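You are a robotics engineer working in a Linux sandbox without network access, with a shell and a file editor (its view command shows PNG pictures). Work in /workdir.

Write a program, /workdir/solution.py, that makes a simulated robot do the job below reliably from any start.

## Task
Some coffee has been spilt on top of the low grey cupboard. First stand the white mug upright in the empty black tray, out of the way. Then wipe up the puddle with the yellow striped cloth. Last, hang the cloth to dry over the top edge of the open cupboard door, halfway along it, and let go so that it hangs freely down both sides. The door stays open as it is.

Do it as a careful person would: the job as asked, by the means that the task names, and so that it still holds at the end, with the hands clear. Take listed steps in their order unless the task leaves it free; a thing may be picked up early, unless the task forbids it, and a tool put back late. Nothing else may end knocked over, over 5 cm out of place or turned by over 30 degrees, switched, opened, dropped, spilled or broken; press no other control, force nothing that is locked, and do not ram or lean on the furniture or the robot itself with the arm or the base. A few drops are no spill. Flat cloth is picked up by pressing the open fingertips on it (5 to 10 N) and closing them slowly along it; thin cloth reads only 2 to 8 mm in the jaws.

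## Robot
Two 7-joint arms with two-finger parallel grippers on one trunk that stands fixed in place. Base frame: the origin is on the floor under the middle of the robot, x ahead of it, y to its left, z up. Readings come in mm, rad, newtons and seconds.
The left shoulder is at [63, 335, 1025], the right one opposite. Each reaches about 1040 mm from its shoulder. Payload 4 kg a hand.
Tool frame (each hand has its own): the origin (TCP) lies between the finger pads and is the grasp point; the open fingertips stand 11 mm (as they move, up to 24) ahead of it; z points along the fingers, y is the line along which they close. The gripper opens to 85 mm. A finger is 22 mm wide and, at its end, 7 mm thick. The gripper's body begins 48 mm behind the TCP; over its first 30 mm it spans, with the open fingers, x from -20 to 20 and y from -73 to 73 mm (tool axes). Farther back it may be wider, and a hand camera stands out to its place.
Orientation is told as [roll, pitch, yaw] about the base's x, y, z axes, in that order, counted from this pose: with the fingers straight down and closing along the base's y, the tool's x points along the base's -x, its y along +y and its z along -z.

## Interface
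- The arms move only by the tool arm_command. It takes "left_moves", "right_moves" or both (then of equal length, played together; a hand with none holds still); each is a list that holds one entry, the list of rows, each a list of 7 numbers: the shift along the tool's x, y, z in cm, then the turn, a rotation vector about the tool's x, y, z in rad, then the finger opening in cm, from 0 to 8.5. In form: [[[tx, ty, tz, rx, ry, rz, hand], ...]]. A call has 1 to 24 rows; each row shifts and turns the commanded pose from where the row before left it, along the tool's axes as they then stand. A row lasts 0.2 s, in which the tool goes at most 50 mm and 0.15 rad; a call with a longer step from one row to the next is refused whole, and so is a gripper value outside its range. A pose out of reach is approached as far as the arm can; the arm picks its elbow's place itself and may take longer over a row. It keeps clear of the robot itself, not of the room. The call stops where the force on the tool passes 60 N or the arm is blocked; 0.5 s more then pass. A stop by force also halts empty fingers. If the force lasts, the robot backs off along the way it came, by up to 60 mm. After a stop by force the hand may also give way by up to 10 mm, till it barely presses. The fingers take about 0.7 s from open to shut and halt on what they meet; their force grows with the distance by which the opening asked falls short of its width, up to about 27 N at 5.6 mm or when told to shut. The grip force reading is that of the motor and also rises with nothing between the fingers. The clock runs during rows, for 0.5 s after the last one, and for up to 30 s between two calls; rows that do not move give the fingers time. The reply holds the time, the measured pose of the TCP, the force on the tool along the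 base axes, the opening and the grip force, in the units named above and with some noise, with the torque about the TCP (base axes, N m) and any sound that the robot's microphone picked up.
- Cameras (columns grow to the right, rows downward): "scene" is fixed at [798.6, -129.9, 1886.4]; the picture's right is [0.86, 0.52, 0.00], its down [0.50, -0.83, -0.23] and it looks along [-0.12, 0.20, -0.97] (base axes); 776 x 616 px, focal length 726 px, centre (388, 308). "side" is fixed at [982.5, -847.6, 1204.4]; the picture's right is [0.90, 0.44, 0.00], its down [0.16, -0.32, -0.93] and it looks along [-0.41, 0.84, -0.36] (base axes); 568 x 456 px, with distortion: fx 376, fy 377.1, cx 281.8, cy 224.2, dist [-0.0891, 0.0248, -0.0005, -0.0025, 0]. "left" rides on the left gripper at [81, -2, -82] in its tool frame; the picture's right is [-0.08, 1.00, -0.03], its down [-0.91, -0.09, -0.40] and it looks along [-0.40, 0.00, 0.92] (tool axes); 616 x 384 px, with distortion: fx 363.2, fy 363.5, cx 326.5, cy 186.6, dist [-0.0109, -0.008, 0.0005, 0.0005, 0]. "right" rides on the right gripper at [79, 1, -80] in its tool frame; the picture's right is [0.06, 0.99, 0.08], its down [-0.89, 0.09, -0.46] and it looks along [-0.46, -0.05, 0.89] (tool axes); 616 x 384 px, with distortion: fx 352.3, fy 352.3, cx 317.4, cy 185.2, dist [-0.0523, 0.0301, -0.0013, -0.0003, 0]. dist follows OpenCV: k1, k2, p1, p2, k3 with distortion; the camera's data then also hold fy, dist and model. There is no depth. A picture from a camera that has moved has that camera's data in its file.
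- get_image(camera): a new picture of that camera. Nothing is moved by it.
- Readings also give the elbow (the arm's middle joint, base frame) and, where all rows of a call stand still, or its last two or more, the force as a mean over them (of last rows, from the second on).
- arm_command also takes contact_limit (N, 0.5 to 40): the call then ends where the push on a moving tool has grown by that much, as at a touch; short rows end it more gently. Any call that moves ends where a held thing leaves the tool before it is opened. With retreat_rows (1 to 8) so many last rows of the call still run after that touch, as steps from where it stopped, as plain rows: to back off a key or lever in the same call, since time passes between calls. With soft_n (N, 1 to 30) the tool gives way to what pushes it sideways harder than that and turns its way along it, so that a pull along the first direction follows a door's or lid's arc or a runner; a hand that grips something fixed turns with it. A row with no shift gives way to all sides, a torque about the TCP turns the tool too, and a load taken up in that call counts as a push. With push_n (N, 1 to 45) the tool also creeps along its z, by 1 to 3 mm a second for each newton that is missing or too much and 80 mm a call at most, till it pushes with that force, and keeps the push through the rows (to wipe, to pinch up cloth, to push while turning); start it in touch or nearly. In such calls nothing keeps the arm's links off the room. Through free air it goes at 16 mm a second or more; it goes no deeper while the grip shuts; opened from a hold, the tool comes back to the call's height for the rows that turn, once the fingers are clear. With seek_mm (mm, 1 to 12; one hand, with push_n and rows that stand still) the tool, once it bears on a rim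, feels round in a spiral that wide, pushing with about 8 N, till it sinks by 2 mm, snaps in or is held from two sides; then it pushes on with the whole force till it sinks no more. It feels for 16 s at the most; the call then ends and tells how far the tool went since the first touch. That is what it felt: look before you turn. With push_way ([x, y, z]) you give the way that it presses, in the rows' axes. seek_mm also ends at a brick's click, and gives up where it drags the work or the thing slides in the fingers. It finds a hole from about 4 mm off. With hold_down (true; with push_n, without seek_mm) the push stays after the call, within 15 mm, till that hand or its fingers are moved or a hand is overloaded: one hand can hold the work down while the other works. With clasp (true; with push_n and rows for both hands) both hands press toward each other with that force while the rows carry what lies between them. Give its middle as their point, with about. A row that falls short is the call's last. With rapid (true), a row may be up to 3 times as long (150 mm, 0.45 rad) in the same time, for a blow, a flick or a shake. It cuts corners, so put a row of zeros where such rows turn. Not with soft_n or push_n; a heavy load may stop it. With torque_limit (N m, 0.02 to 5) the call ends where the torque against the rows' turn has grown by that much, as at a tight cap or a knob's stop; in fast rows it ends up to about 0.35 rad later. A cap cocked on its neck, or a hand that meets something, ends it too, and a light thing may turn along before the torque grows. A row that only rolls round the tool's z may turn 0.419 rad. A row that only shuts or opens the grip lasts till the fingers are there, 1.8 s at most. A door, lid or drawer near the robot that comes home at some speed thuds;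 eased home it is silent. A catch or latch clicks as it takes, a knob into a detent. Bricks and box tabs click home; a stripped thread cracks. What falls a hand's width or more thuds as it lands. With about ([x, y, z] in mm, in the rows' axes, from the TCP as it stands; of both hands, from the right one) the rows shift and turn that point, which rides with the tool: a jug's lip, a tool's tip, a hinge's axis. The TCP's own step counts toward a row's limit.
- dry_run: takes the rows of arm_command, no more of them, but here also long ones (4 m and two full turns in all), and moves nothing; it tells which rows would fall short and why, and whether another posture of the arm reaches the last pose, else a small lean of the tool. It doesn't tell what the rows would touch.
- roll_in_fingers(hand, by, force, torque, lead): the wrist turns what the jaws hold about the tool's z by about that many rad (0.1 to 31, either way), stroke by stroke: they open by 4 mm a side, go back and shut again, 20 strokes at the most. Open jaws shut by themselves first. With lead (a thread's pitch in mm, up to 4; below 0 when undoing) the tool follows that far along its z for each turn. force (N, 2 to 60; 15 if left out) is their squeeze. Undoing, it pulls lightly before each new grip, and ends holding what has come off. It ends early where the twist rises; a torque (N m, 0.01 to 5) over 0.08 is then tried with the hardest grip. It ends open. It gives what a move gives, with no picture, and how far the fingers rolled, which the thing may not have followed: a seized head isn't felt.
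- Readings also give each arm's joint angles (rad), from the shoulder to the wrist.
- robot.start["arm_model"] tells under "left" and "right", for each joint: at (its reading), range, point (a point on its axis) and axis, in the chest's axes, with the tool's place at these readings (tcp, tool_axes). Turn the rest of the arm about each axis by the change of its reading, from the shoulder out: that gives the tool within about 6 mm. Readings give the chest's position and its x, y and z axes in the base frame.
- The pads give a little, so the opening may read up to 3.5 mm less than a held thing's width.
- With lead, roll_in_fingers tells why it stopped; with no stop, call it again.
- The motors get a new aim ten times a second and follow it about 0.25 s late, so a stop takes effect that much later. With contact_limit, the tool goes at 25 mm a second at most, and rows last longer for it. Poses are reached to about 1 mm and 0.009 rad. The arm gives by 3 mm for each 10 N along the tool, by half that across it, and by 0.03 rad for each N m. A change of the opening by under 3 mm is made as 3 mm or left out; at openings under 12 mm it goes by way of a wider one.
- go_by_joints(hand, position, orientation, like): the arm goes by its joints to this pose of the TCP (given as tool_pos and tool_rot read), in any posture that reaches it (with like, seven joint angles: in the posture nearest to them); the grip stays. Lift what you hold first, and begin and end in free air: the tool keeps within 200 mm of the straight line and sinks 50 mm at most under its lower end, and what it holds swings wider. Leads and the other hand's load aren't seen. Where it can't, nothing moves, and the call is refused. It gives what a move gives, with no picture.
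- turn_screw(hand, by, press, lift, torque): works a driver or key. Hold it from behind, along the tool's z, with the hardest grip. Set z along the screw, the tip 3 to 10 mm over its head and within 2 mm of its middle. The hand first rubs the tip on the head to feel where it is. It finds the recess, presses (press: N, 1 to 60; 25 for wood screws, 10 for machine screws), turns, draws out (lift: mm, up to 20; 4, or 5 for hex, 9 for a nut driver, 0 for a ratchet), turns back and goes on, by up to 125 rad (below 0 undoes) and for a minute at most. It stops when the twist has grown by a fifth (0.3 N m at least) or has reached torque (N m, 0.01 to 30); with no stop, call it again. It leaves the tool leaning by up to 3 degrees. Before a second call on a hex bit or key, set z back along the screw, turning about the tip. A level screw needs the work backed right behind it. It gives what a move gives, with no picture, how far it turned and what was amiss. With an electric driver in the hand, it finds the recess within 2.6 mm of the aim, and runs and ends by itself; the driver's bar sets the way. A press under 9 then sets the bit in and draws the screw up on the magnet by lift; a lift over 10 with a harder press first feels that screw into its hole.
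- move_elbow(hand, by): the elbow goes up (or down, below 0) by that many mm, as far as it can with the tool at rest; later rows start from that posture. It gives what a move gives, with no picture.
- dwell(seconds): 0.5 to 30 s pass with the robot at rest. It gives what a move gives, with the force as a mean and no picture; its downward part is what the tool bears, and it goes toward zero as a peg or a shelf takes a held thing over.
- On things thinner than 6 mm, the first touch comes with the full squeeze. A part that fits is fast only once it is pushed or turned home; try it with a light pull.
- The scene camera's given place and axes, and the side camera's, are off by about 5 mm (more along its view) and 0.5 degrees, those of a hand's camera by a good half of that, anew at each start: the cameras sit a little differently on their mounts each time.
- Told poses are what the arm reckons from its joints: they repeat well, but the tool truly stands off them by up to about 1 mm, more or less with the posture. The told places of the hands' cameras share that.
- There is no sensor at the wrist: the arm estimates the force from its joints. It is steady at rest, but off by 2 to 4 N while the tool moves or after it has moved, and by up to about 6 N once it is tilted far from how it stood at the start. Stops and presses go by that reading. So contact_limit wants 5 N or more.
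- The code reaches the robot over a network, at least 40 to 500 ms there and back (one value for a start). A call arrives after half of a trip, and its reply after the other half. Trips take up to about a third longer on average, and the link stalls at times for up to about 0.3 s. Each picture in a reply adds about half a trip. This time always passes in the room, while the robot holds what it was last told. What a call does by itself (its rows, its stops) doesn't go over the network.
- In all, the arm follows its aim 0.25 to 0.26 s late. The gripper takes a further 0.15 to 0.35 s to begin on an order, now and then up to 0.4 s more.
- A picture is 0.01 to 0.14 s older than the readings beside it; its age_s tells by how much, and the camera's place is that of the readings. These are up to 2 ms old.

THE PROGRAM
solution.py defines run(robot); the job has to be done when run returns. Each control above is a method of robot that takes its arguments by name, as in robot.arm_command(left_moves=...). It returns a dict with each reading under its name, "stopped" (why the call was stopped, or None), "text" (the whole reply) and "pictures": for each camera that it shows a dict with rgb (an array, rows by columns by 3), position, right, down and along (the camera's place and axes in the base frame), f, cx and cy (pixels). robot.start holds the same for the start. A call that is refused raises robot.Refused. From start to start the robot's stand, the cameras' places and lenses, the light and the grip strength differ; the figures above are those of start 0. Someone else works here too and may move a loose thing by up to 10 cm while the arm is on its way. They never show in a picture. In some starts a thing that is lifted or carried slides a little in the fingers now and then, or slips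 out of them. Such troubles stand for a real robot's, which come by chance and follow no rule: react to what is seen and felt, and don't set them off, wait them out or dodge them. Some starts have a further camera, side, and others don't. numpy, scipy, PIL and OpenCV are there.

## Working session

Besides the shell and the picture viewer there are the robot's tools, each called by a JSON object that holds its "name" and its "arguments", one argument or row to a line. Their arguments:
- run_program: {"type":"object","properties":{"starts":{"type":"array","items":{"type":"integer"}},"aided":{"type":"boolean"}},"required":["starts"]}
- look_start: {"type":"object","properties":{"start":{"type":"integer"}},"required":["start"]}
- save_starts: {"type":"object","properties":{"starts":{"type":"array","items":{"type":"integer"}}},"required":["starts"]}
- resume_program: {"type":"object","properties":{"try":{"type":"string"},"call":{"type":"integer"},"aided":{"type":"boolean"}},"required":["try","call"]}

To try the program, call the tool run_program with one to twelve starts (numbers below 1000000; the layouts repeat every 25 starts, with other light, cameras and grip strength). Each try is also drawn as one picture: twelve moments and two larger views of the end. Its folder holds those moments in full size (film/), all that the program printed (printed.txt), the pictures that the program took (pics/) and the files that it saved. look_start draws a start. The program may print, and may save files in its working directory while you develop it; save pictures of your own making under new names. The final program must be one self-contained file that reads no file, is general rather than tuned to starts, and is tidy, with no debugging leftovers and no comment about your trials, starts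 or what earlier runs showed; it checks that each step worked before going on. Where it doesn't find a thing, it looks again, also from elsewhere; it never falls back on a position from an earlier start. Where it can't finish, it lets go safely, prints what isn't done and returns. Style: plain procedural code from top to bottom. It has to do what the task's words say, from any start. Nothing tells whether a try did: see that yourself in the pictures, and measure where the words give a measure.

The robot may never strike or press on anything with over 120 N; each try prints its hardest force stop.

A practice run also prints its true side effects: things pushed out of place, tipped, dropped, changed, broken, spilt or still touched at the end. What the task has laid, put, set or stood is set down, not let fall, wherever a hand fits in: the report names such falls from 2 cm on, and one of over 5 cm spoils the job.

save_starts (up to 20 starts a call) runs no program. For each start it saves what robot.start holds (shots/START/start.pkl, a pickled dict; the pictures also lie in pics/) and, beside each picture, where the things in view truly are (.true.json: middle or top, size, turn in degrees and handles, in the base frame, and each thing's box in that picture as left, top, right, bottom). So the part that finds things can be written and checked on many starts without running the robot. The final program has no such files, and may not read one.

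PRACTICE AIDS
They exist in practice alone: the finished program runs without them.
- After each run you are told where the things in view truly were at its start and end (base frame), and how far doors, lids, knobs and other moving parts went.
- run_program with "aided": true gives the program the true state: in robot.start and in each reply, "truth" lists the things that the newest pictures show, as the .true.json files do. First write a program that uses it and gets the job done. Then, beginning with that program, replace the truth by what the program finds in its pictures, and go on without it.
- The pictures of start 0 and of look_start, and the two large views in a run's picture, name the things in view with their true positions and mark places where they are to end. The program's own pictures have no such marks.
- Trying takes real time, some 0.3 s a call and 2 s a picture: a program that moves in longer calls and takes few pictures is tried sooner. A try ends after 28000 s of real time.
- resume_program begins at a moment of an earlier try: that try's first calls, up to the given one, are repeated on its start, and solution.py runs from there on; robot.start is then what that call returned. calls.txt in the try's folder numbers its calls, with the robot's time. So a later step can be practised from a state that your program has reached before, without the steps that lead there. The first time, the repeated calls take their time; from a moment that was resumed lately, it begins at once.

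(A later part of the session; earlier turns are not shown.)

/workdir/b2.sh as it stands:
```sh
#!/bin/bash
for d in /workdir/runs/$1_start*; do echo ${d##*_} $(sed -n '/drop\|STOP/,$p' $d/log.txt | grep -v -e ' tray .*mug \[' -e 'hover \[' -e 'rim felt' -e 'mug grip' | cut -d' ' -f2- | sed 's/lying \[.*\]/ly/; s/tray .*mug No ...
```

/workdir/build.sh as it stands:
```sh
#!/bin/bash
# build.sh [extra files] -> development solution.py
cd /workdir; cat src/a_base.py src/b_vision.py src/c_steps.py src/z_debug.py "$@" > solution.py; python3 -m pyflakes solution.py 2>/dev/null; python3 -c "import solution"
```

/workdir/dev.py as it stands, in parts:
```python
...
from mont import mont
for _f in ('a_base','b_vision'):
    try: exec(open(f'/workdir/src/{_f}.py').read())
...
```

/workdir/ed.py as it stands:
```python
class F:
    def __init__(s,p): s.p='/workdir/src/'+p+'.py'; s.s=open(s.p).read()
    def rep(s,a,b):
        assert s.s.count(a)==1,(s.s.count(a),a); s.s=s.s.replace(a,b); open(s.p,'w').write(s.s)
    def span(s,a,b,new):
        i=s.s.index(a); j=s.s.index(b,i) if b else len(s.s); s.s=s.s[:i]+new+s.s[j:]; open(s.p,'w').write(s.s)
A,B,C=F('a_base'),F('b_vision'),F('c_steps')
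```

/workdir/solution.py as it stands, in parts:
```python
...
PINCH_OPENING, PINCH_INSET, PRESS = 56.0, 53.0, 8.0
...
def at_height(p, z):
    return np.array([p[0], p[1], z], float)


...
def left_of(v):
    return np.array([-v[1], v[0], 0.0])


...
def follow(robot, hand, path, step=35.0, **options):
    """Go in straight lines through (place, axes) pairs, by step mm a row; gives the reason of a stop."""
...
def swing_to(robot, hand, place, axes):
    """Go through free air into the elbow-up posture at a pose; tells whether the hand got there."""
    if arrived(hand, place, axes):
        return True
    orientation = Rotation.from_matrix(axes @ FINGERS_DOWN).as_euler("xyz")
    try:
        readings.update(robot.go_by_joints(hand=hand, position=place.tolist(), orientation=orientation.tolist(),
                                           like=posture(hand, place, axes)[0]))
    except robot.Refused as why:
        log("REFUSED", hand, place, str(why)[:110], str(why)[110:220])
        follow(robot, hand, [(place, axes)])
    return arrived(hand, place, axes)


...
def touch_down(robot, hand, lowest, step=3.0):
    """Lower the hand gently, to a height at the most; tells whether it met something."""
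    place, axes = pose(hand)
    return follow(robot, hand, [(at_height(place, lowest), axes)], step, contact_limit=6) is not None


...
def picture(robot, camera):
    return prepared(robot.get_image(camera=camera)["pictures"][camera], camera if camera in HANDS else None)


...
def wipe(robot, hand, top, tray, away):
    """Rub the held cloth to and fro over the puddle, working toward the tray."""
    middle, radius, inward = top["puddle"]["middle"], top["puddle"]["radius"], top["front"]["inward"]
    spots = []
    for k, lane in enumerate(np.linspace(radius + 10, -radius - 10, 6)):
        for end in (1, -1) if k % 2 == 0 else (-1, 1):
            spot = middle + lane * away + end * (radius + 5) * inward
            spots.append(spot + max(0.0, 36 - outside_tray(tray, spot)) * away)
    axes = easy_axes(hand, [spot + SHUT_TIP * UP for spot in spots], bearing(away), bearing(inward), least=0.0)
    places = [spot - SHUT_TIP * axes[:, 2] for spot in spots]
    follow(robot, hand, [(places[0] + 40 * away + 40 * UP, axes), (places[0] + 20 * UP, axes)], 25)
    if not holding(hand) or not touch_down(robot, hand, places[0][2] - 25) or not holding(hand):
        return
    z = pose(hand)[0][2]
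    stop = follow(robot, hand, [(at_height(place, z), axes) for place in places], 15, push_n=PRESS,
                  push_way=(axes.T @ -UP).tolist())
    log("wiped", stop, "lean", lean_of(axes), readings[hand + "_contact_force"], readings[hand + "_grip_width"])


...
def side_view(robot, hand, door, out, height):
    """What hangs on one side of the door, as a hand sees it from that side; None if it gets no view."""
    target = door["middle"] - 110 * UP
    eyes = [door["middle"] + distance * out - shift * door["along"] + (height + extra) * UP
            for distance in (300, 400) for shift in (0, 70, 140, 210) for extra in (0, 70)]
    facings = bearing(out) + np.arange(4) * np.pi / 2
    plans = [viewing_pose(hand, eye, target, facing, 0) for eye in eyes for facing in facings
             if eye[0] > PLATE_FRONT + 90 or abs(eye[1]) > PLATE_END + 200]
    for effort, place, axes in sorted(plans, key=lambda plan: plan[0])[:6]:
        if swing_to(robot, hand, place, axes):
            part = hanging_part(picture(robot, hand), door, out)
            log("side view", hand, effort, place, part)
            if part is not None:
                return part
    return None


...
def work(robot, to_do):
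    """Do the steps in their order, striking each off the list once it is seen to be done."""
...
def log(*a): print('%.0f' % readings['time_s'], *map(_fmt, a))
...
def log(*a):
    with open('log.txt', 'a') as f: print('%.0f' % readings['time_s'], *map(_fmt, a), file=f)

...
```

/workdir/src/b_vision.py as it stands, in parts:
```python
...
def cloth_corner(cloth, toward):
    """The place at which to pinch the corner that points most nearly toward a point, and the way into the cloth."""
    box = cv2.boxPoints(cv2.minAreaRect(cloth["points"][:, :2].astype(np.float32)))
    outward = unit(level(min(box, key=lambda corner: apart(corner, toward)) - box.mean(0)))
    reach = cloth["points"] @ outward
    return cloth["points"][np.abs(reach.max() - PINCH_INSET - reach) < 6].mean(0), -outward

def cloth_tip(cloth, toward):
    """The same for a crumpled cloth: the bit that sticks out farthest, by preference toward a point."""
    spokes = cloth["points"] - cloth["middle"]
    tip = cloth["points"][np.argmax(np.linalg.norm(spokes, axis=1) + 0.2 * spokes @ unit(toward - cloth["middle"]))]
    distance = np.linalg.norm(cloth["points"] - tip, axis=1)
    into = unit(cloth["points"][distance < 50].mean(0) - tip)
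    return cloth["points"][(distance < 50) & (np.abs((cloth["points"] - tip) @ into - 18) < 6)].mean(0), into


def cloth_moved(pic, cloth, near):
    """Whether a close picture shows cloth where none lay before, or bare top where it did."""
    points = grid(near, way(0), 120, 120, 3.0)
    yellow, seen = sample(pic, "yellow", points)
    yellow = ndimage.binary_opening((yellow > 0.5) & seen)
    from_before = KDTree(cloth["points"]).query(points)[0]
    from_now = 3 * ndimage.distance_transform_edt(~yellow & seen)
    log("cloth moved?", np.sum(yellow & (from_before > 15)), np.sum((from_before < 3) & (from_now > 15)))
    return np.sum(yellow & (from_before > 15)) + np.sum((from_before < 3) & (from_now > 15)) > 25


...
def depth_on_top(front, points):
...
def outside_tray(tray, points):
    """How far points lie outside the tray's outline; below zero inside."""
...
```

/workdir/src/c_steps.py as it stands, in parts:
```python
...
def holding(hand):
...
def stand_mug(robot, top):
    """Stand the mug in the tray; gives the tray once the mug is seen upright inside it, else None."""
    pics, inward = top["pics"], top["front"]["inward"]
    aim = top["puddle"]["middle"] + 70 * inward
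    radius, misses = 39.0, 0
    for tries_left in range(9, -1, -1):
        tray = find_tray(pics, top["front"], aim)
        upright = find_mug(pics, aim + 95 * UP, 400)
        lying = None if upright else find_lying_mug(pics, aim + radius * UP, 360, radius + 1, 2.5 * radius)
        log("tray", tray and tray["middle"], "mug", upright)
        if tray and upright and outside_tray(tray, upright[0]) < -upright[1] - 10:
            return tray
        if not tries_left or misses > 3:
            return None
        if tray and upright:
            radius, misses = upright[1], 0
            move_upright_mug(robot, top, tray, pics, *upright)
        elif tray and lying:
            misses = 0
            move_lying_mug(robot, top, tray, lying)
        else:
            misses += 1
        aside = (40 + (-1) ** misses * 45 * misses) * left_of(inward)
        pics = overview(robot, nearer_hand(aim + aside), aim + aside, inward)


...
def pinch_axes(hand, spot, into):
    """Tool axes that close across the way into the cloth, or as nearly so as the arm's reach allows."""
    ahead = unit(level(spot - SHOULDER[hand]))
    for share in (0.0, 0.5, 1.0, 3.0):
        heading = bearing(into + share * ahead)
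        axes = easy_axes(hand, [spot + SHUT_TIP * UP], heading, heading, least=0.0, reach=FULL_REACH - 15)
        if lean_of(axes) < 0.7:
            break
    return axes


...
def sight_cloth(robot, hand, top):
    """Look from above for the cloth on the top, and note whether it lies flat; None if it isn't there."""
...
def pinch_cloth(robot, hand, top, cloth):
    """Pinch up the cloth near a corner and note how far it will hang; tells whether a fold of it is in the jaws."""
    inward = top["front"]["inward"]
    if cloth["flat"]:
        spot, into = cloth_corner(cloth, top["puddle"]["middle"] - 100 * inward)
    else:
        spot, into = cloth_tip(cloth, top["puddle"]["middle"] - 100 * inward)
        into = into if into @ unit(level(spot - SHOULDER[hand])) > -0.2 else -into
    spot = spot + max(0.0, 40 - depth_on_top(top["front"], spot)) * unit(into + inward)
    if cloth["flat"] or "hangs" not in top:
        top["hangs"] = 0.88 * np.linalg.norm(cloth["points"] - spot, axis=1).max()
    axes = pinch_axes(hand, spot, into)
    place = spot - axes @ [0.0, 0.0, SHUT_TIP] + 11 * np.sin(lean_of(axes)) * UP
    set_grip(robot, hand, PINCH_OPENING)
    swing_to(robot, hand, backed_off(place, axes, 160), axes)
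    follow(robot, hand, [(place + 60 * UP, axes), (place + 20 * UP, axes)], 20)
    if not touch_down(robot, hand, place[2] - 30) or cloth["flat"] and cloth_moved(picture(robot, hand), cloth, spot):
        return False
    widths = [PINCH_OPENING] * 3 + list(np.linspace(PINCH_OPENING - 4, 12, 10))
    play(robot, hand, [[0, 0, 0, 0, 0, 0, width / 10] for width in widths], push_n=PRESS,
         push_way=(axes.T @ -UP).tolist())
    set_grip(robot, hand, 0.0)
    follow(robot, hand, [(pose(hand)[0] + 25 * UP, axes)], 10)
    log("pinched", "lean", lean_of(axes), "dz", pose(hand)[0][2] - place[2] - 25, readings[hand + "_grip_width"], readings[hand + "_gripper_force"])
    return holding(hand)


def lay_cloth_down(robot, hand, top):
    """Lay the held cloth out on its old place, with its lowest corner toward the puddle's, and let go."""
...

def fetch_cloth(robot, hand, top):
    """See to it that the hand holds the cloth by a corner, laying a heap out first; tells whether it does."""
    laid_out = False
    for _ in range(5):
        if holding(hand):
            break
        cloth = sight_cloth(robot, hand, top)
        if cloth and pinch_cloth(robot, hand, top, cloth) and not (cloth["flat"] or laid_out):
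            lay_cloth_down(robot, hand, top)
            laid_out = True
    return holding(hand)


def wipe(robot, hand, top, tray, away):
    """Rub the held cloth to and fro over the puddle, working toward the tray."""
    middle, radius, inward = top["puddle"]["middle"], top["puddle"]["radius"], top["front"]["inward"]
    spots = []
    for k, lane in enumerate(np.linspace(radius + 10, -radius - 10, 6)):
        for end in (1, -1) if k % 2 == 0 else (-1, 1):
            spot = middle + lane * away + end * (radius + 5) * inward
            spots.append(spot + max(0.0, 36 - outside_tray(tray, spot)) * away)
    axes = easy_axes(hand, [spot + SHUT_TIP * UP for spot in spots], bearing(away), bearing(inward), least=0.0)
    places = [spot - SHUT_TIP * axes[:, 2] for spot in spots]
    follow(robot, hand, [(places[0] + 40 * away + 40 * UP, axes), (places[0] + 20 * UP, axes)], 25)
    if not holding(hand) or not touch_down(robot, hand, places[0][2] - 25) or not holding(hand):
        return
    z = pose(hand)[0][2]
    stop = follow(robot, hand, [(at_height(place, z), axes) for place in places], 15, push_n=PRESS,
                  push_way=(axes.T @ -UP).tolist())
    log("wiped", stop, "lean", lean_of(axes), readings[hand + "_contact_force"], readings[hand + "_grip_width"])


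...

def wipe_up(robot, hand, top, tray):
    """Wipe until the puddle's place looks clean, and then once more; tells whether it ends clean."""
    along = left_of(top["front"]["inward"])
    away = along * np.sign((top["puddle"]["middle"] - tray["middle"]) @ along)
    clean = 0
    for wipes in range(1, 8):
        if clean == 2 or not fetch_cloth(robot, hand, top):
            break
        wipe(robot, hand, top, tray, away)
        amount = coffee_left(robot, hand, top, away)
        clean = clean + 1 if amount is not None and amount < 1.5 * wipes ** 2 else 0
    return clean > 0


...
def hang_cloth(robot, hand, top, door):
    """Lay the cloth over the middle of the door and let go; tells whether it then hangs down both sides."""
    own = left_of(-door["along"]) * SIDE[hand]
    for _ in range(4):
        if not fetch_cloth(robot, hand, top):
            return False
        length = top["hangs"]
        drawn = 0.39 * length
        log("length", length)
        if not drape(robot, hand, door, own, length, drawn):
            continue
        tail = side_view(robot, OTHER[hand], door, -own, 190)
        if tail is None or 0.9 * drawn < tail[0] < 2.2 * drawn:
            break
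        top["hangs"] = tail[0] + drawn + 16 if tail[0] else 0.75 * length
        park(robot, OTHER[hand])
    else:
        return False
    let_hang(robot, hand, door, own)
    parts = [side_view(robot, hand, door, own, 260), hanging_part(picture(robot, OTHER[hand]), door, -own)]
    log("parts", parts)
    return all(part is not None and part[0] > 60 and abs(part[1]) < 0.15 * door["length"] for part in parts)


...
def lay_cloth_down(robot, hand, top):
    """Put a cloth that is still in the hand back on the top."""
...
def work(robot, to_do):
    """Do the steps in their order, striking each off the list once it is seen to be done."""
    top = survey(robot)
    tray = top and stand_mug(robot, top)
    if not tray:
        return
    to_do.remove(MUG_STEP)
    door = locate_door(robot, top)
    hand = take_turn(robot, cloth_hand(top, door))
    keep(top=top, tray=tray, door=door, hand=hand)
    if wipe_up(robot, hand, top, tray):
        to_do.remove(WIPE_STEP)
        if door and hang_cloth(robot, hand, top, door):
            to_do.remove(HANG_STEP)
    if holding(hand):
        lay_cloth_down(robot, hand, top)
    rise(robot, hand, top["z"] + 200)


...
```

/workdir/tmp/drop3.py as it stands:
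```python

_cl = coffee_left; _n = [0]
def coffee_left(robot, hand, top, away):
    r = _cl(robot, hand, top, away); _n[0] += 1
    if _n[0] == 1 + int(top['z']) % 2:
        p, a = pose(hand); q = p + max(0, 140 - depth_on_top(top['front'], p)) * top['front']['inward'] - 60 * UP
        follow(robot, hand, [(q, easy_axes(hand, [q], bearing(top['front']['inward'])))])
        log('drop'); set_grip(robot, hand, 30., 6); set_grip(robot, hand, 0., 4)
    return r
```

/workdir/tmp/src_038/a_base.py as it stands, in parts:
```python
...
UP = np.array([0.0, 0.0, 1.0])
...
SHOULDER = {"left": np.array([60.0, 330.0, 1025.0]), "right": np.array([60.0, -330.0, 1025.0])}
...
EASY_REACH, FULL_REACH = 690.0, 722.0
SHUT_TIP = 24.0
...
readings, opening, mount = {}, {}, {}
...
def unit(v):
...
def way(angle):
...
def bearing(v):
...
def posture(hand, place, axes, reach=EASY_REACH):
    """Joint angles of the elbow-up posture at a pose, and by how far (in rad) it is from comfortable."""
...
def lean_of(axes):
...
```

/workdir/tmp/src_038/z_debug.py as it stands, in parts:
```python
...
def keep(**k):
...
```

View /workdir/runs/040_start113/film.png

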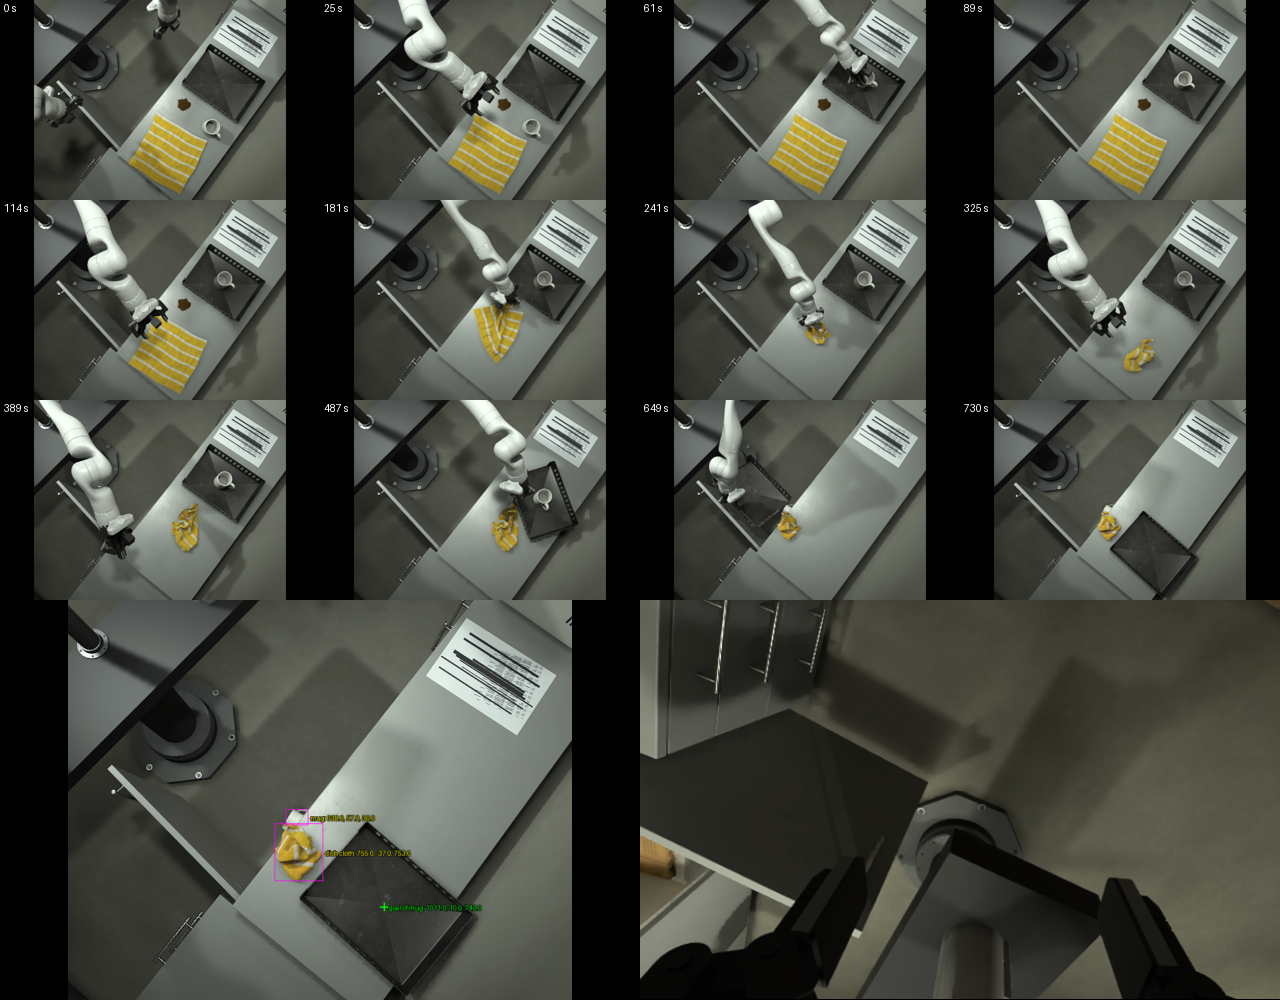

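```bash
cd /workdir && python3 - <<'E'
from ed import *
B.span('def cloth_tip(','def cloth_moved(','''def cloth_tip(cloth, inward, tray):
    """The same for a crumpled cloth: the bit that sticks out farthest, by preference in front and off the tray."""
    points, spokes = cloth["points"], cloth["points"] - cloth["middle"]
    merit = np.linalg.norm(spokes, axis=1) - 0.3 * spokes @ inward + 3 * np.minimum(outside_tray(tray, points), 80)
    tip = points[np.argmax(merit)]
    near = points[np.linalg.norm(points - tip, axis=1) < 50]
    into = way(bearing(near.mean(0) - tip))
    return tip + 18 * into, into


''')
C.rep('''        if lean_of(axes) < 0.7:
            break
''','''        if lean_of(axes) < 0.7 and posture(hand, spot + SHUT_TIP * UP, axes, FULL_REACH)[1] < 0.1:
            break
''')
C.span('''    if cloth["flat"]:
        spot, into = cloth_corner''','    axes = pinch_axes(hand, spot, into)\n    place','''    if cloth["flat"]:
        spot, into = cloth_corner(cloth, top["puddle"]["middle"] - 100 * inward)
        top["hangs"] = 0.88 * np.linalg.norm(cloth["points"] - spot, axis=1).max()
    else:
        spot, into = cloth_tip(cloth, inward, top["tray"])
        into = into if into @ (spot - SHOULDER[hand]) > 0 else -into
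        top["hangs"] = 1.1 * np.linalg.norm(top["cloth"]["points"] - top["cloth"]["middle"], axis=1).max()
    spot = spot + max(0.0, 40 - depth_on_top(top["front"], spot)) * unit(into + 1.1 * inward)
    if outside_tray(top["tray"], spot) < 60:
        return False
''')
C.span('def fetch_cloth(','def wipe(robot','''def fetch_cloth(robot, hand, top):
    """See to it that the hand holds the cloth by a single fold, laying a wad out again; tells whether it does."""
    for _ in range(6):
        if holding(hand):
            break
        cloth = sight_cloth(robot, hand, top)
        if cloth and pinch_cloth(robot, hand, top, cloth) and not cloth["flat"] and readings[hand + "_grip_width"] > 4:
            lay_cloth_down(robot, hand, top)
    return holding(hand)


''')
C.rep('def wipe(robot, hand, top, tray, away):','def wipe(robot, hand, top, away):')
C.rep('36 - outside_tray(tray, spot)','36 - outside_tray(top["tray"], spot)')
C.rep('def wipe_up(robot, hand, top, tray):','def wipe_up(robot, hand, top):')
C.rep('top["puddle"]["middle"] - tray["middle"]) @ along','top["puddle"]["middle"] - top["tray"]["middle"]) @ along')
C.rep('wipe(robot, hand, top, tray, away)','wipe(robot, hand, top, away)')
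C.rep('''    tray = top and stand_mug(robot, top)
    if not tray:
        return
''','''    if top is None or not stand_mug(robot, top):
        return
''')
C.rep('keep(top=top, tray=tray, door','keep(top=top, tray=top["tray"], door')
C.rep('if wipe_up(robot, hand, top, tray):','if wipe_up(robot, hand, top):')
C.rep('"""Stand the mug in the tray; gives the tray once the mug is seen upright inside it, else None."""','"""Stand the mug in the tray and note the tray\'s place; tells whether the mug is seen upright inside it."""')
C.rep('''            return tray
        if not tries_left or misses > 3:
            return None
''','''            top["tray"] = tray
            return True
        if not tries_left or misses > 3:
            return False
''')
C.rep('if tail is None or 0.9 * drawn < tail[0] < 2.2 * drawn:','if tail is None or drawn < tail[0] < 2.2 * drawn:')
E
./build.sh tmp/drop3.py
```

```text
(no output)
```

{"name": "run_program", "arguments": {
  "starts": [102,104,108,125,113,110],
  "aided": true
}}

```text
start 102: the program ran to its end; ended at 336 s after 113 calls; force stops 0; side effects: none; picture: runs/041_start102/film.png
truly, at the start (base frame, mm): mug middle [590.0, 594.0, 782.0], turned 55.0 degrees; tray top [368.0, 688.0, 737.0], turned -45.0 degrees; dish cloth middle [684.0, 353.0, 734.0], its own corners [[464.0, 323.0, 734.0], [705.0, 140.0, 734.0], [894.0, 379.0, 734.0], [653.0, 562.0, 734.0]], 100% lying open; letter tray middle [368.0, 688.0, 765.0], turned -45.0 degrees
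truly, at the end (base frame, mm): mug middle [365.0, 713.0, 786.0], turned 77.0 degrees; dish cloth middle [482.0, -125.0, 645.0], its own corners [[437.0, -113.0, 536.0], [492.0, -126.0, 628.0], [544.0, -83.0, 498.0], [501.0, -113.0, 617.0]], 11% lying open; letter tray middle [369.0, 689.0, 765.0], turned -45.0 degrees; smeared printout middle [129.0, 875.0, 733.0], its own corners [[-49.0, 841.0, 734.0], [102.0, 695.0, 734.0], [308.0, 910.0, 733.0], [156.0, 1055.0, 733.0]], 100% lying open
truly, parts that move: right low cupboard door turns from 0 (shut) to 108 (open) degrees: 101.2 at the start, 101.2 to 101.2 on the way, 101.2 at the end
All three steps are done.

start 104: the program ran to its end; ended at 330 s after 112 calls; force stops 0; side effects: none; picture: runs/041_start104/film.png
truly, at the start (base frame, mm): mug middle [850.0, -59.0, 775.0], turned 8.0 degrees; tray top [748.0, 169.0, 729.0], turned -90.0 degrees; dish cloth middle [736.0, -291.0, 725.0], its own corners [[559.0, -157.0, 726.0], [601.0, -457.0, 726.0], [903.0, -420.0, 726.0], [861.0, -121.0, 726.0]], 100% lying open; letter tray middle [748.0, 169.0, 755.0], turned -90.0 degrees
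truly, at the end (base frame, mm): mug middle [757.0, 183.0, 778.0], turned 24.0 degrees; tray top [748.0, 169.0, 729.0], turned -90.0 degrees; dish cloth middle [264.0, -503.0, 644.0], its own corners [[268.0, -556.0, 511.0], [274.0, -476.0, 640.0], [219.0, -479.0, 511.0], [202.0, -481.0, 654.0]], 9% lying open
truly, parts that move: right low cupboard door turns from 0 (shut) to 108 (open) degrees: 107.2 at the start, 107.2 to 107.2 on the way, 107.2 at the end; top drawer unit drawer slides from 0 (shut) to 455 (open) mm: 0 at the start, 0 to 0 on the way, 0 at the end
All three steps are done.

start 108: the program ran to its end; ended at 419 s after 132 calls; force stops 0; side effects: none; picture: runs/041_start108/film.png
truly, at the start (base frame, mm): mug middle [570.0, 587.0, 767.0], turned 27.0 degrees; tray top [348.0, 670.0, 724.0], turned -46.0 degrees; dish cloth middle [660.0, 331.0, 721.0], its own corners [[439.0, 304.0, 721.0], [678.0, 118.0, 722.0], [870.0, 354.0, 721.0], [631.0, 540.0, 721.0]], 100% lying open; letter tray middle [348.0, 670.0, 751.0], turned -46.0 degrees
truly, at the end (base frame, mm): mug middle [348.0, 685.0, 771.0], turned 55.0 degrees; tray top [348.0, 670.0, 724.0], turned -46.0 degrees; dish cloth middle [402.0, -97.0, 638.0], its own corners [[358.0, -66.0, 524.0], [387.0, -113.0, 631.0], [462.0, -84.0, 495.0], [438.0, -75.0, 630.0]], 12% lying open; letter tray middle [348.0, 670.0, 751.0], turned -46.0 degrees; smeared printout middle [112.0, 861.0, 721.0], its own corners [[-67.0, 829.0, 721.0], [83.0, 682.0, 721.0], [291.0, 893.0, 721.0], [141.0, 1041.0, 721.0]], 100% lying open
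truly, parts that move: right low cupboard door turns from 0 (shut) to 108 (open) degrees: 87.1 at the start, 87.1 to 87.1 on the way, 87.1 at the end
All three steps are done.

start 125: the program ran to its end; ended at 310 s after 104 calls; force stops 0; side effects: none; picture: runs/041_start125/film.png
truly, at the start (base frame, mm): mug middle [1006.0, 141.0, 776.0], turned 12.0 degrees; tray top [885.0, 358.0, 731.0], turned -87.0 degrees; dish cloth middle [897.0, -103.0, 727.0], its own corners [[714.0, 22.0, 728.0], [771.0, -275.0, 728.0], [1071.0, -224.0, 728.0], [1013.0, 73.0, 728.0]], 100% lying open
truly, at the end (base frame, mm): mug middle [891.0, 364.0, 779.0], turned 23.0 degrees; tray top [885.0, 358.0, 731.0], turned -87.0 degrees; dish cloth middle [422.0, -225.0, 642.0], its own corners [[408.0, -204.0, 530.0], [358.0, -219.0, 631.0], [358.0, -228.0, 503.0], [389.0, -223.0, 613.0]], 9% lying open
truly, parts that move: right low cupboard door turns from 0 (shut) to 108 (open) degrees: 80.4 at the start, 80.4 to 80.4 on the way, 80.4 at the end
All three steps are done.

start 113: the program ran to its end; ended at 441 s after 132 calls; force stops 0; side effects: none; picture: runs/041_start113/film.png
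truly, at the start (base frame, mm): mug middle [1011.0, 166.0, 782.0], turned -9.0 degrees; tray top [893.0, 386.0, 742.0], turned -84.0 degrees; dish cloth middle [928.0, -73.0, 738.0], its own corners [[739.0, 42.0, 739.0], [811.0, -252.0, 739.0], [1108.0, -185.0, 739.0], [1035.0, 109.0, 739.0]], 100% lying open; letter tray middle [893.0, 386.0, 771.0], turned -84.0 degrees
truly, at the end (base frame, mm): mug middle [901.0, 396.0, 786.0], turned 8.0 degrees; tray top [893.0, 386.0, 742.0], turned -84.0 degrees; dish cloth middle [460.0, -218.0, 705.0], its own corners [[428.0, -168.0, 679.0], [415.0, -277.0, 627.0], [399.0, -186.0, 738.0], [423.0, -274.0, 639.0]], 12% lying open
truly, parts that move: right low cupboard door turns from 0 (shut) to 108 (open) degrees: 81.7 at the start, 81.7 to 81.7 on the way, 81.7 at the end
All three steps are done.

start 110: the program ran to its end; ended at 307 s after 98 calls; force stops 0; side effects: none; picture: runs/041_start110/film.png
truly, at the start (base frame, mm): mug middle [554.0, 613.0, 775.0], turned 34.0 degrees; tray top [307.0, 680.0, 734.0], turned -38.0 degrees; dish cloth middle [662.0, 385.0, 730.0], its own corners [[447.0, 330.0, 730.0], [708.0, 177.0, 731.0], [867.0, 436.0, 730.0], [605.0, 589.0, 730.0]], 100% lying open; letter tray middle [307.0, 680.0, 762.0], turned -38.0 degrees
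truly, at the end (base frame, mm): mug middle [305.0, 690.0, 779.0], turned 58.0 degrees; dish cloth middle [457.0, -60.0, 670.0], its own corners [[388.0, -34.0, 610.0], [470.0, -81.0, 593.0], [469.0, 5.0, 622.0], [440.0, -90.0, 593.0]], 13% lying open; letter tray middle [307.0, 680.0, 762.0], turned -38.0 degrees; smeared printout middle [48.0, 838.0, 730.0], its own corners [[-125.0, 782.0, 730.0], [43.0, 656.0, 730.0], [221.0, 893.0, 730.0], [53.0, 1019.0, 730.0]], 100% lying open
truly, parts that move: right low cupboard door turns from 0 (shut) to 108 (open) degrees: 83.5 at the start, 83.5 to 83.5 on the way, 83.5 at the end
All three steps are done.
```

```bash
cd /workdir && ./b2.sh 041 | sed 's/wiped None lean [0-9.]* \[[^]]*\]/w/g; s/side view \([a-z]*\) [0-9.]* \[[^]]*\]/sv/g'
cat > final.py <<'E'
import re
s=''.join(open(f'/workdir/src/{n}.py').read() for n in ('a_base','b_vision','c_steps'))
s=''.join(l for l in s.splitlines(True) if not re.match(r'\s*(log|keep)\(',l))
s=s.replace('except robot.Refused as why:','except robot.Refused:')
s=s.replace('''    stop = follow(robot, hand, [(at_height(place, z), axes) for place in places], 15, push_n=PRESS,
                  push_way''','''    follow(robot, hand, [(at_height(place, z), axes) for place in places], 15, push_n=PRESS,
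           push_way''')
open('/workdir/solution.py','w').write(s)
E
python3 final.py; python3 -m pyflakes solution.py; awk 'length>120{print FILENAME": "FNR": "$0}' solution.py; wc solution.py; python3 - <<'E'
import ast,re
src=open('/workdir/solution.py').read(); t=ast.parse(src)
for n in t.body:
    names=[n.name] if isinstance(n,ast.FunctionDef) else [x.id for x in ast.walk(n) if isinstance(x,ast.Name) and isinstance(x.ctx,ast.Store)] if isinstance(n,ast.Assign) else []
    for a in names:
        if len(re.findall(r'\b'+a+r'\b',src))<2: print('unused',a)
    if isinstance(n,ast.FunctionDef):
        st={x.id for x in ast.walk(n) if isinstance(x,ast.Name) and isinstance(x.ctx,ast.Store)}|{a.arg for a in n.args.args}
        ld={x.id for x in ast.walk(n) if isinstance(x,ast.Name) and isinstance(x.ctx,ast.Load)}
        if st-ld-{'_'}: print(n.name,st-ld)
E
sed -n '/^def pinch_axes/,$p' solution.py
```

```text
start102 drop|pinched lean 0.00 dz -10.5 2.50 10.0|w 2.50|stain 9.9|w 2.50|stain 0.00|w 2.50|stain 0.00|length 241|draped None lean 0.08 2.50|sv [282 5.0]|length 392|draped None lean 0.12 2.50|sv [216 -3.8]|sv [180 5.0]|parts [[180 5.0] [216 -3.8]]|
start104 drop|pinched lean 0.00 dz -9.2 3.5 4.1|w 3.5|stain 9.3|w 2.90|stain 0.00|w 2.90|stain 0.00|length 238|draped None lean 0.38 2.40|sv [255 1.26]|length 364|draped None lean 0.32 2.40|sv [201 -1.00]|sv [174 -1.39]|parts [[174 -1.39] [201 -1.08]]|
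start108 drop|pinched lean 0.00 dz -10.1 4.3 22.9|pinched lean 0.00 dz -11.8 3.2 25.7|w 3.2|stain 34.0|w 3.2|stain 0.00|w 3.2|stain 0.00|length 238|draped None lean 0.00 3.2|sv [270 11.7]|length 379|draped None lean 0.00 2.90|sv [213 0.25]|sv [189 0.25]|parts [[189 0.25] [213 -0.17]]|
start110 drop|pinched lean 0.00 dz -13.5 3.6 8.1|w 3.6|stain 0.00|length 236|draped None lean 0.00 3.6|sv [135 -12.9]|sv [144 -0.65]|parts [[144 -0.65] [132 -11.8]]|
start113 drop|pinched lean 0.44 dz -12.8 4.7 73.9|pinched lean 0.92 dz -13.1 3.7 24.6|w 3.7|stain None|stain 0.00|length 242|draped None lean 0.18 3.7|sv [27.0 1.00]|length 137|draped None lean 0.18 3.7|sv [108 36.7]|sv [90.0 13.9]|parts [[90.0 13.9] [114 30.5]]|
start125 drop|pinched lean 0.70 dz -12.9 3.0 5.2|w 3.4|stain 0.00|length 240|draped None lean 0.10 3.0|sv [249 6.3]|length 358|draped None lean 0.12 3.0|sv [198 9.0]|sv [129 -7.4]|parts [[129 -7.4] [198 10.3]]|
solution.py: 925:     guesses = [(before + aside * left_of(front["inward"]), bearing(-front["inward"])) for aside in (-130, -330, 200, 550)]
 1191  7718 57346 solution.py
side_view {'effort'}
def pinch_axes(hand, spot, into):
    """Tool axes that close across the way into the cloth, or as nearly so as the arm's reach allows."""
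    ahead = unit(level(spot - SHOULDER[hand]))
    for share in (0.0, 0.5, 1.0, 3.0):
        heading = bearing(into + share * ahead)
        axes = easy_axes(hand, [spot + SHUT_TIP * UP], heading, heading, least=0.0, reach=FULL_REACH - 15)
        if lean_of(axes) < 0.7 and posture(hand, spot + SHUT_TIP * UP, axes, FULL_REACH)[1] < 0.1:
            break
    return axes


def cloth_hand(top, door):
    """The hand that has to lean least to pinch the cloth, to wipe and to reach over the door."""
    spot, into = cloth_corner(top["cloth"], top["puddle"]["middle"] - 100 * top["front"]["inward"])

    def effort(hand):
        wiping = easy_axes(hand, [top["puddle"]["middle"] + SHUT_TIP * UP], bearing(into))
        hanging = easy_axes(hand, [door["middle"] + 380 * UP], bearing(-door["along"])) if door else FINGERS_DOWN
        return 3 * lean_of(pinch_axes(hand, spot, into)) ** 2 + lean_of(wiping) ** 2 + 0.5 * lean_of(hanging) ** 2

    return min(HANDS, key=effort)


def sight_cloth(robot, hand, top):
    """Look from above for the cloth on the top, and note whether it lies flat; None if it isn't there."""
    inward, middle = top["front"]["inward"], top["cloth"]["middle"]
    rise(robot, hand, top["z"] + 220)
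    set_grip(robot, hand, WIDE)
    pic, = look(robot, hand, [(middle + 480 * UP, middle - 40 * inward)], [bearing(inward)])
    cloth = find_cloth(pic, middle)
    if cloth is None:
        park(robot, hand)
        cloth = find_cloth(picture(robot, "scene"), middle, 700)
    if cloth is None or depth_on_top(top["front"], cloth["middle"]) < 0:
        return None
    return dict(cloth, flat=len(cloth["points"]) > 0.75 * len(top["cloth"]["points"]))


def pinch_cloth(robot, hand, top, cloth):
    """Pinch up the cloth near a corner and note how far it will hang; tells whether a fold of it is in the jaws."""
    inward = top["front"]["inward"]
    if cloth["flat"]:
        spot, into = cloth_corner(cloth, top["puddle"]["middle"] - 100 * inward)
        top["hangs"] = 0.88 * np.linalg.norm(cloth["points"] - spot, axis=1).max()
    else:
        spot, into = cloth_tip(cloth, inward, top["tray"])
        into = into if into @ (spot - SHOULDER[hand]) > 0 else -into
        top["hangs"] = 1.1 * np.linalg.norm(top["cloth"]["points"] - top["cloth"]["middle"], axis=1).max()
    spot = spot + max(0.0, 40 - depth_on_top(top["front"], spot)) * unit(into + 1.1 * inward)
    if outside_tray(top["tray"], spot) < 60:
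        return False
    axes = pinch_axes(hand, spot, into)
    place = spot - axes @ [0.0, 0.0, SHUT_TIP] + 11 * np.sin(lean_of(axes)) * UP
    set_grip(robot, hand, PINCH_OPENING)
    swing_to(robot, hand, backed_off(place, axes, 160), axes)
    follow(robot, hand, [(place + 60 * UP, axes), (place + 20 * UP, axes)], 20)
    if not touch_down(robot, hand, place[2] - 30) or cloth["flat"] and cloth_moved(picture(robot, hand), cloth, spot):
        return False
    widths = [PINCH_OPENING] * 3 + list(np.linspace(PINCH_OPENING - 4, 12, 10))
    play(robot, hand, [[0, 0, 0, 0, 0, 0, width / 10] for width in widths], push_n=PRESS,
         push_way=(axes.T @ -UP).tolist())
    set_grip(robot, hand, 0.0)
    follow(robot, hand, [(pose(hand)[0] + 25 * UP, axes)], 10)
    return holding(hand)


def lay_cloth_down(robot, hand, top):
    """Lay the held cloth out on its old place, with its lowest corner toward the puddle's, and let go."""
    front = top["front"]
    first, last = (spot + (130 - depth_on_top(front, spot)) * front["inward"] + SHUT_TIP * UP
                   for spot in (top["puddle"]["middle"], top["cloth"]["middle"]))
    places = [last + (80 - min(up, 300)) * unit(last - first) + up * UP for up in (400, 300, 170, 40)]
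    rise(robot, hand, places[0][2])
    follow(robot, hand, [(place, easy_axes(hand, [place], bearing(front["inward"]))) for place in places], 20)
    set_grip(robot, hand, WIDE, 5)


def fetch_cloth(robot, hand, top):
    """See to it that the hand holds the cloth by a single fold, laying a wad out again; tells whether it does."""
    for _ in range(6):
        if holding(hand):
            break
        cloth = sight_cloth(robot, hand, top)
        if cloth and pinch_cloth(robot, hand, top, cloth) and not cloth["flat"] and readings[hand + "_grip_width"] > 4:
            lay_cloth_down(robot, hand, top)
    return holding(hand)


def wipe(robot, hand, top, away):
    """Rub the held cloth to and fro over the puddle, working toward the tray."""
    middle, radius, inward = top["puddle"]["middle"], top["puddle"]["radius"], top["front"]["inward"]
    spots = []
    for k, lane in enumerate(np.linspace(radius + 10, -radius - 10, 6)):
        for end in (1, -1) if k % 2 == 0 else (-1, 1):
            spot = middle + lane * away + end * (radius + 5) * inward
            spots.append(spot + max(0.0, 36 - outside_tray(top["tray"], spot)) * away)
    axes = easy_axes(hand, [spot + SHUT_TIP * UP for spot in spots], bearing(away), bearing(inward), least=0.0)
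    places = [spot - SHUT_TIP * axes[:, 2] for spot in spots]
    follow(robot, hand, [(places[0] + 40 * away + 40 * UP, axes), (places[0] + 20 * UP, axes)], 25)
    if not holding(hand) or not touch_down(robot, hand, places[0][2] - 25) or not holding(hand):
        return
    z = pose(hand)[0][2]
    follow(robot, hand, [(at_height(place, z), axes) for place in places], 15, push_n=PRESS,
           push_way=(axes.T @ -UP).tolist())


def coffee_left(robot, hand, top, away):
    """Lift the cloth aside and look at the puddle's place: how much coffee shows there, or None without a view."""
    middle, inward = top["puddle"]["middle"], top["front"]["inward"]
    place, axes = pose(hand)
    follow(robot, hand, [(place + 70 * away + 70 * UP, axes)], 25)
    from_above = None
    for offset in (210 * away + 330 * UP, 130 * away + 390 * UP, 330 * away + 390 * UP):
        aside = middle + offset + (20 - 200 * lean_of(axes)) * inward
        follow(robot, hand, [(aside, easy_axes(hand, [aside], bearing(inward)))], 25)
        amount = stain(picture(robot, hand), top["puddle"])
        if amount is not None:
            return amount
        if from_above is None and offset @ away > 200:
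            from_above = stain(picture(robot, "scene"), top["puddle"])
    return from_above


def wipe_up(robot, hand, top):
    """Wipe until the puddle's place looks clean, and then once more; tells whether it ends clean."""
    along = left_of(top["front"]["inward"])
    away = along * np.sign((top["puddle"]["middle"] - top["tray"]["middle"]) @ along)
    clean = 0
    for wipes in range(1, 8):
        if clean == 2 or not fetch_cloth(robot, hand, top):
            break
        wipe(robot, hand, top, away)
        amount = coffee_left(robot, hand, top, away)
        clean = clean + 1 if amount is not None and amount < 1.5 * wipes ** 2 else 0
    return clean > 0


def side_view(robot, hand, door, out, height):
    """What hangs on one side of the door, as a hand sees it from that side; None if it gets no view."""
    target = door["middle"] - 110 * UP
    eyes = [door["middle"] + distance * out - shift * door["along"] + (height + extra) * UP
            for distance in (300, 400) for shift in (0, 70, 140, 210) for extra in (0, 70)]
    facings = bearing(out) + np.arange(4) * np.pi / 2
    plans = [viewing_pose(hand, eye, target, facing, 0) for eye in eyes for facing in facings
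             if eye[0] > PLATE_FRONT + 90 or abs(eye[1]) > PLATE_END + 200]
    for effort, place, axes in sorted(plans, key=lambda plan: plan[0])[:6]:
        if swing_to(robot, hand, place, axes):
            part = hanging_part(picture(robot, hand), door, out)
            if part is not None:
                return part
    return None


def drape(robot, hand, door, own, length, drawn):
    """Lower the held cloth beyond the door, then draw so much of it over the edge; tells whether that went well."""
    hingeward = -door["along"]
    # The cloth hangs on the camera's side of the fingers, and it has to keep off the robot's plate.
    pivot = door["middle"] - 28 * hingeward
    while pivot[0] < PLATE_FRONT + 58 and abs(pivot[1]) < PLATE_END + 150 and apart(pivot, door["middle"]) < 40:
        pivot = pivot + 3 * hingeward
    high = pivot - 85 * own + (length + 45) * UP
    angles = np.linspace(0, np.pi - np.arcsin(min(62 / drawn, 1.0)), 12)
    tips = [pivot + (drawn - 4 * angle) * (np.cos(angle) * UP + np.sin(angle) * own) for angle in angles]
    tips[-1] = tips[-1] + (62 - (tips[-1] - pivot) @ own) * own
    high_axes = easy_axes(hand, [high + SHUT_TIP * UP], bearing(hingeward))
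    first_axes = easy_axes(hand, [tips[0] - 85 * own + SHUT_TIP * UP], bearing(hingeward))
    last_axes = tool_axes(bearing(hingeward), 0.5, bearing(-own))
    spin = Rotation.from_matrix(last_axes @ first_axes.T).as_rotvec()
    path = [(high, high_axes), (tips[0] - 85 * own, first_axes)]
    path += [(tip, turn(min(angle / 1.7, 1.0) * spin) @ first_axes) for tip, angle in zip(tips, angles)]
    path = [(tip - SHUT_TIP * axes[:, 2], axes) for tip, axes in path]
    rise(robot, hand, high[2] + SHUT_TIP)
    stop = not holding(hand) or follow(robot, hand, path[:2], 28) or follow(robot, hand, path[2:], 18)
    return not stop and holding(hand) and arrived(hand, *path[-1])


def let_hang(robot, hand, door, own):
    """Open the fingers and draw them away from the hanging cloth."""
    set_grip(robot, hand, RIM_OPENING, 6)
    place, axes = pose(hand)
    follow(robot, hand, [(place + 45 * own + 45 * UP, axes), (place + 85 * own + 130 * UP, axes)], 12)
    clear = at_height(place + 85 * own, door["middle"][2] + 240)
    follow(robot, hand, [(clear, easy_axes(hand, [clear], bearing(-door["along"])))])
    set_grip(robot, hand, WIDE)


def hang_cloth(robot, hand, top, door):
    """Lay the cloth over the middle of the door and let go; tells whether it then hangs down both sides."""
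    own = left_of(-door["along"]) * SIDE[hand]
    for _ in range(4):
        if not fetch_cloth(robot, hand, top):
            return False
        length = top["hangs"]
        drawn = 0.39 * length
        if not drape(robot, hand, door, own, length, drawn):
            continue
        tail = side_view(robot, OTHER[hand], door, -own, 190)
        if tail is None or drawn < tail[0] < 2.2 * drawn:
            break
        top["hangs"] = tail[0] + drawn + 16 if tail[0] else 0.75 * length
        park(robot, OTHER[hand])
    else:
        return False
    let_hang(robot, hand, door, own)
    parts = [side_view(robot, hand, door, own, 260), hanging_part(picture(robot, OTHER[hand]), door, -own)]
    return all(part is not None and part[0] > 60 and abs(part[1]) < 0.15 * door["length"] for part in parts)


# ---------------------------------------------------------------- the job

def lay_cloth_down(robot, hand, top):
    """Put a cloth that is still in the hand back on the top."""
    spot = top["cloth"]["middle"] + SHUT_TIP * UP
    heading = bearing(top["front"]["inward"])
    rise(robot, hand, top["z"] + 380)
    follow(robot, hand, [(spot + up * UP, easy_axes(hand, [spot + up * UP], heading)) for up in (380, 70)], 25)
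    touch_down(robot, hand, spot[2] + 10)
    set_grip(robot, hand, WIDE)


def work(robot, to_do):
    """Do the steps in their order, striking each off the list once it is seen to be done."""
    top = survey(robot)
    if top is None or not stand_mug(robot, top):
        return
    to_do.remove(MUG_STEP)
    door = locate_door(robot, top)
    hand = take_turn(robot, cloth_hand(top, door))
    if wipe_up(robot, hand, top):
        to_do.remove(WIPE_STEP)
        if door and hang_cloth(robot, hand, top, door):
            to_do.remove(HANG_STEP)
    if holding(hand):
        lay_cloth_down(robot, hand, top)
    rise(robot, hand, top["z"] + 200)


def run(robot):
    readings.update(robot.start)
    for hand in HANDS:
        place, axes = pose(hand)
        pic = robot.start["pictures"][hand]
        mount[hand] = axes.T @ (pic["position"] - place), axes.T @ pic["along"]
        opening[hand] = WIDE
    to_do = [MUG_STEP, WIPE_STEP, HANG_STEP]
    for hand in HANDS:
        park(robot, hand)
    work(robot, to_do)
    for hand in HANDS:
        park(robot, hand)
    print("Not done: " + "; ".join(to_do) if to_do else "All three steps are done.")
python3.13: No module named pyflakes
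```

```bash
cd /workdir && python3 - <<'E'
from ed import *
C.span('''def lay_cloth_down(robot, hand, top):
    """Put a cloth that''','def work(','')
C.rep('''    guesses = [(before + aside * left_of(front["inward"]), bearing(-front["inward"])) for aside in (-130, -330, 200, 550)]
''','''    guesses = [(before + aside * left_of(front["inward"]), bearing(-front["inward"]))
               for aside in (-130, -330, 200, 550)]
''')
C.rep('for effort, place, axes in sorted(plans','for _, place, axes in sorted(plans')
C.rep('log("side view", hand, effort, place, part)','log("side view", hand, _, place, part)')
C.rep('''    if not touch_down(robot, hand, place[2] - 30) or cloth["flat"] and cloth_moved(picture(robot, hand), cloth, spot):
        return False
''','''    if not touch_down(robot, hand, place[2] - 30):
        return False
    if cloth["flat"] and cloth_moved(picture(robot, hand), cloth, spot):
        return False
''')
E
./build.sh tmp/drop3.py; grep -o '^def [a-z_]*' solution.py | sort | uniq -d
```

```text
def coffee_left
def log
```

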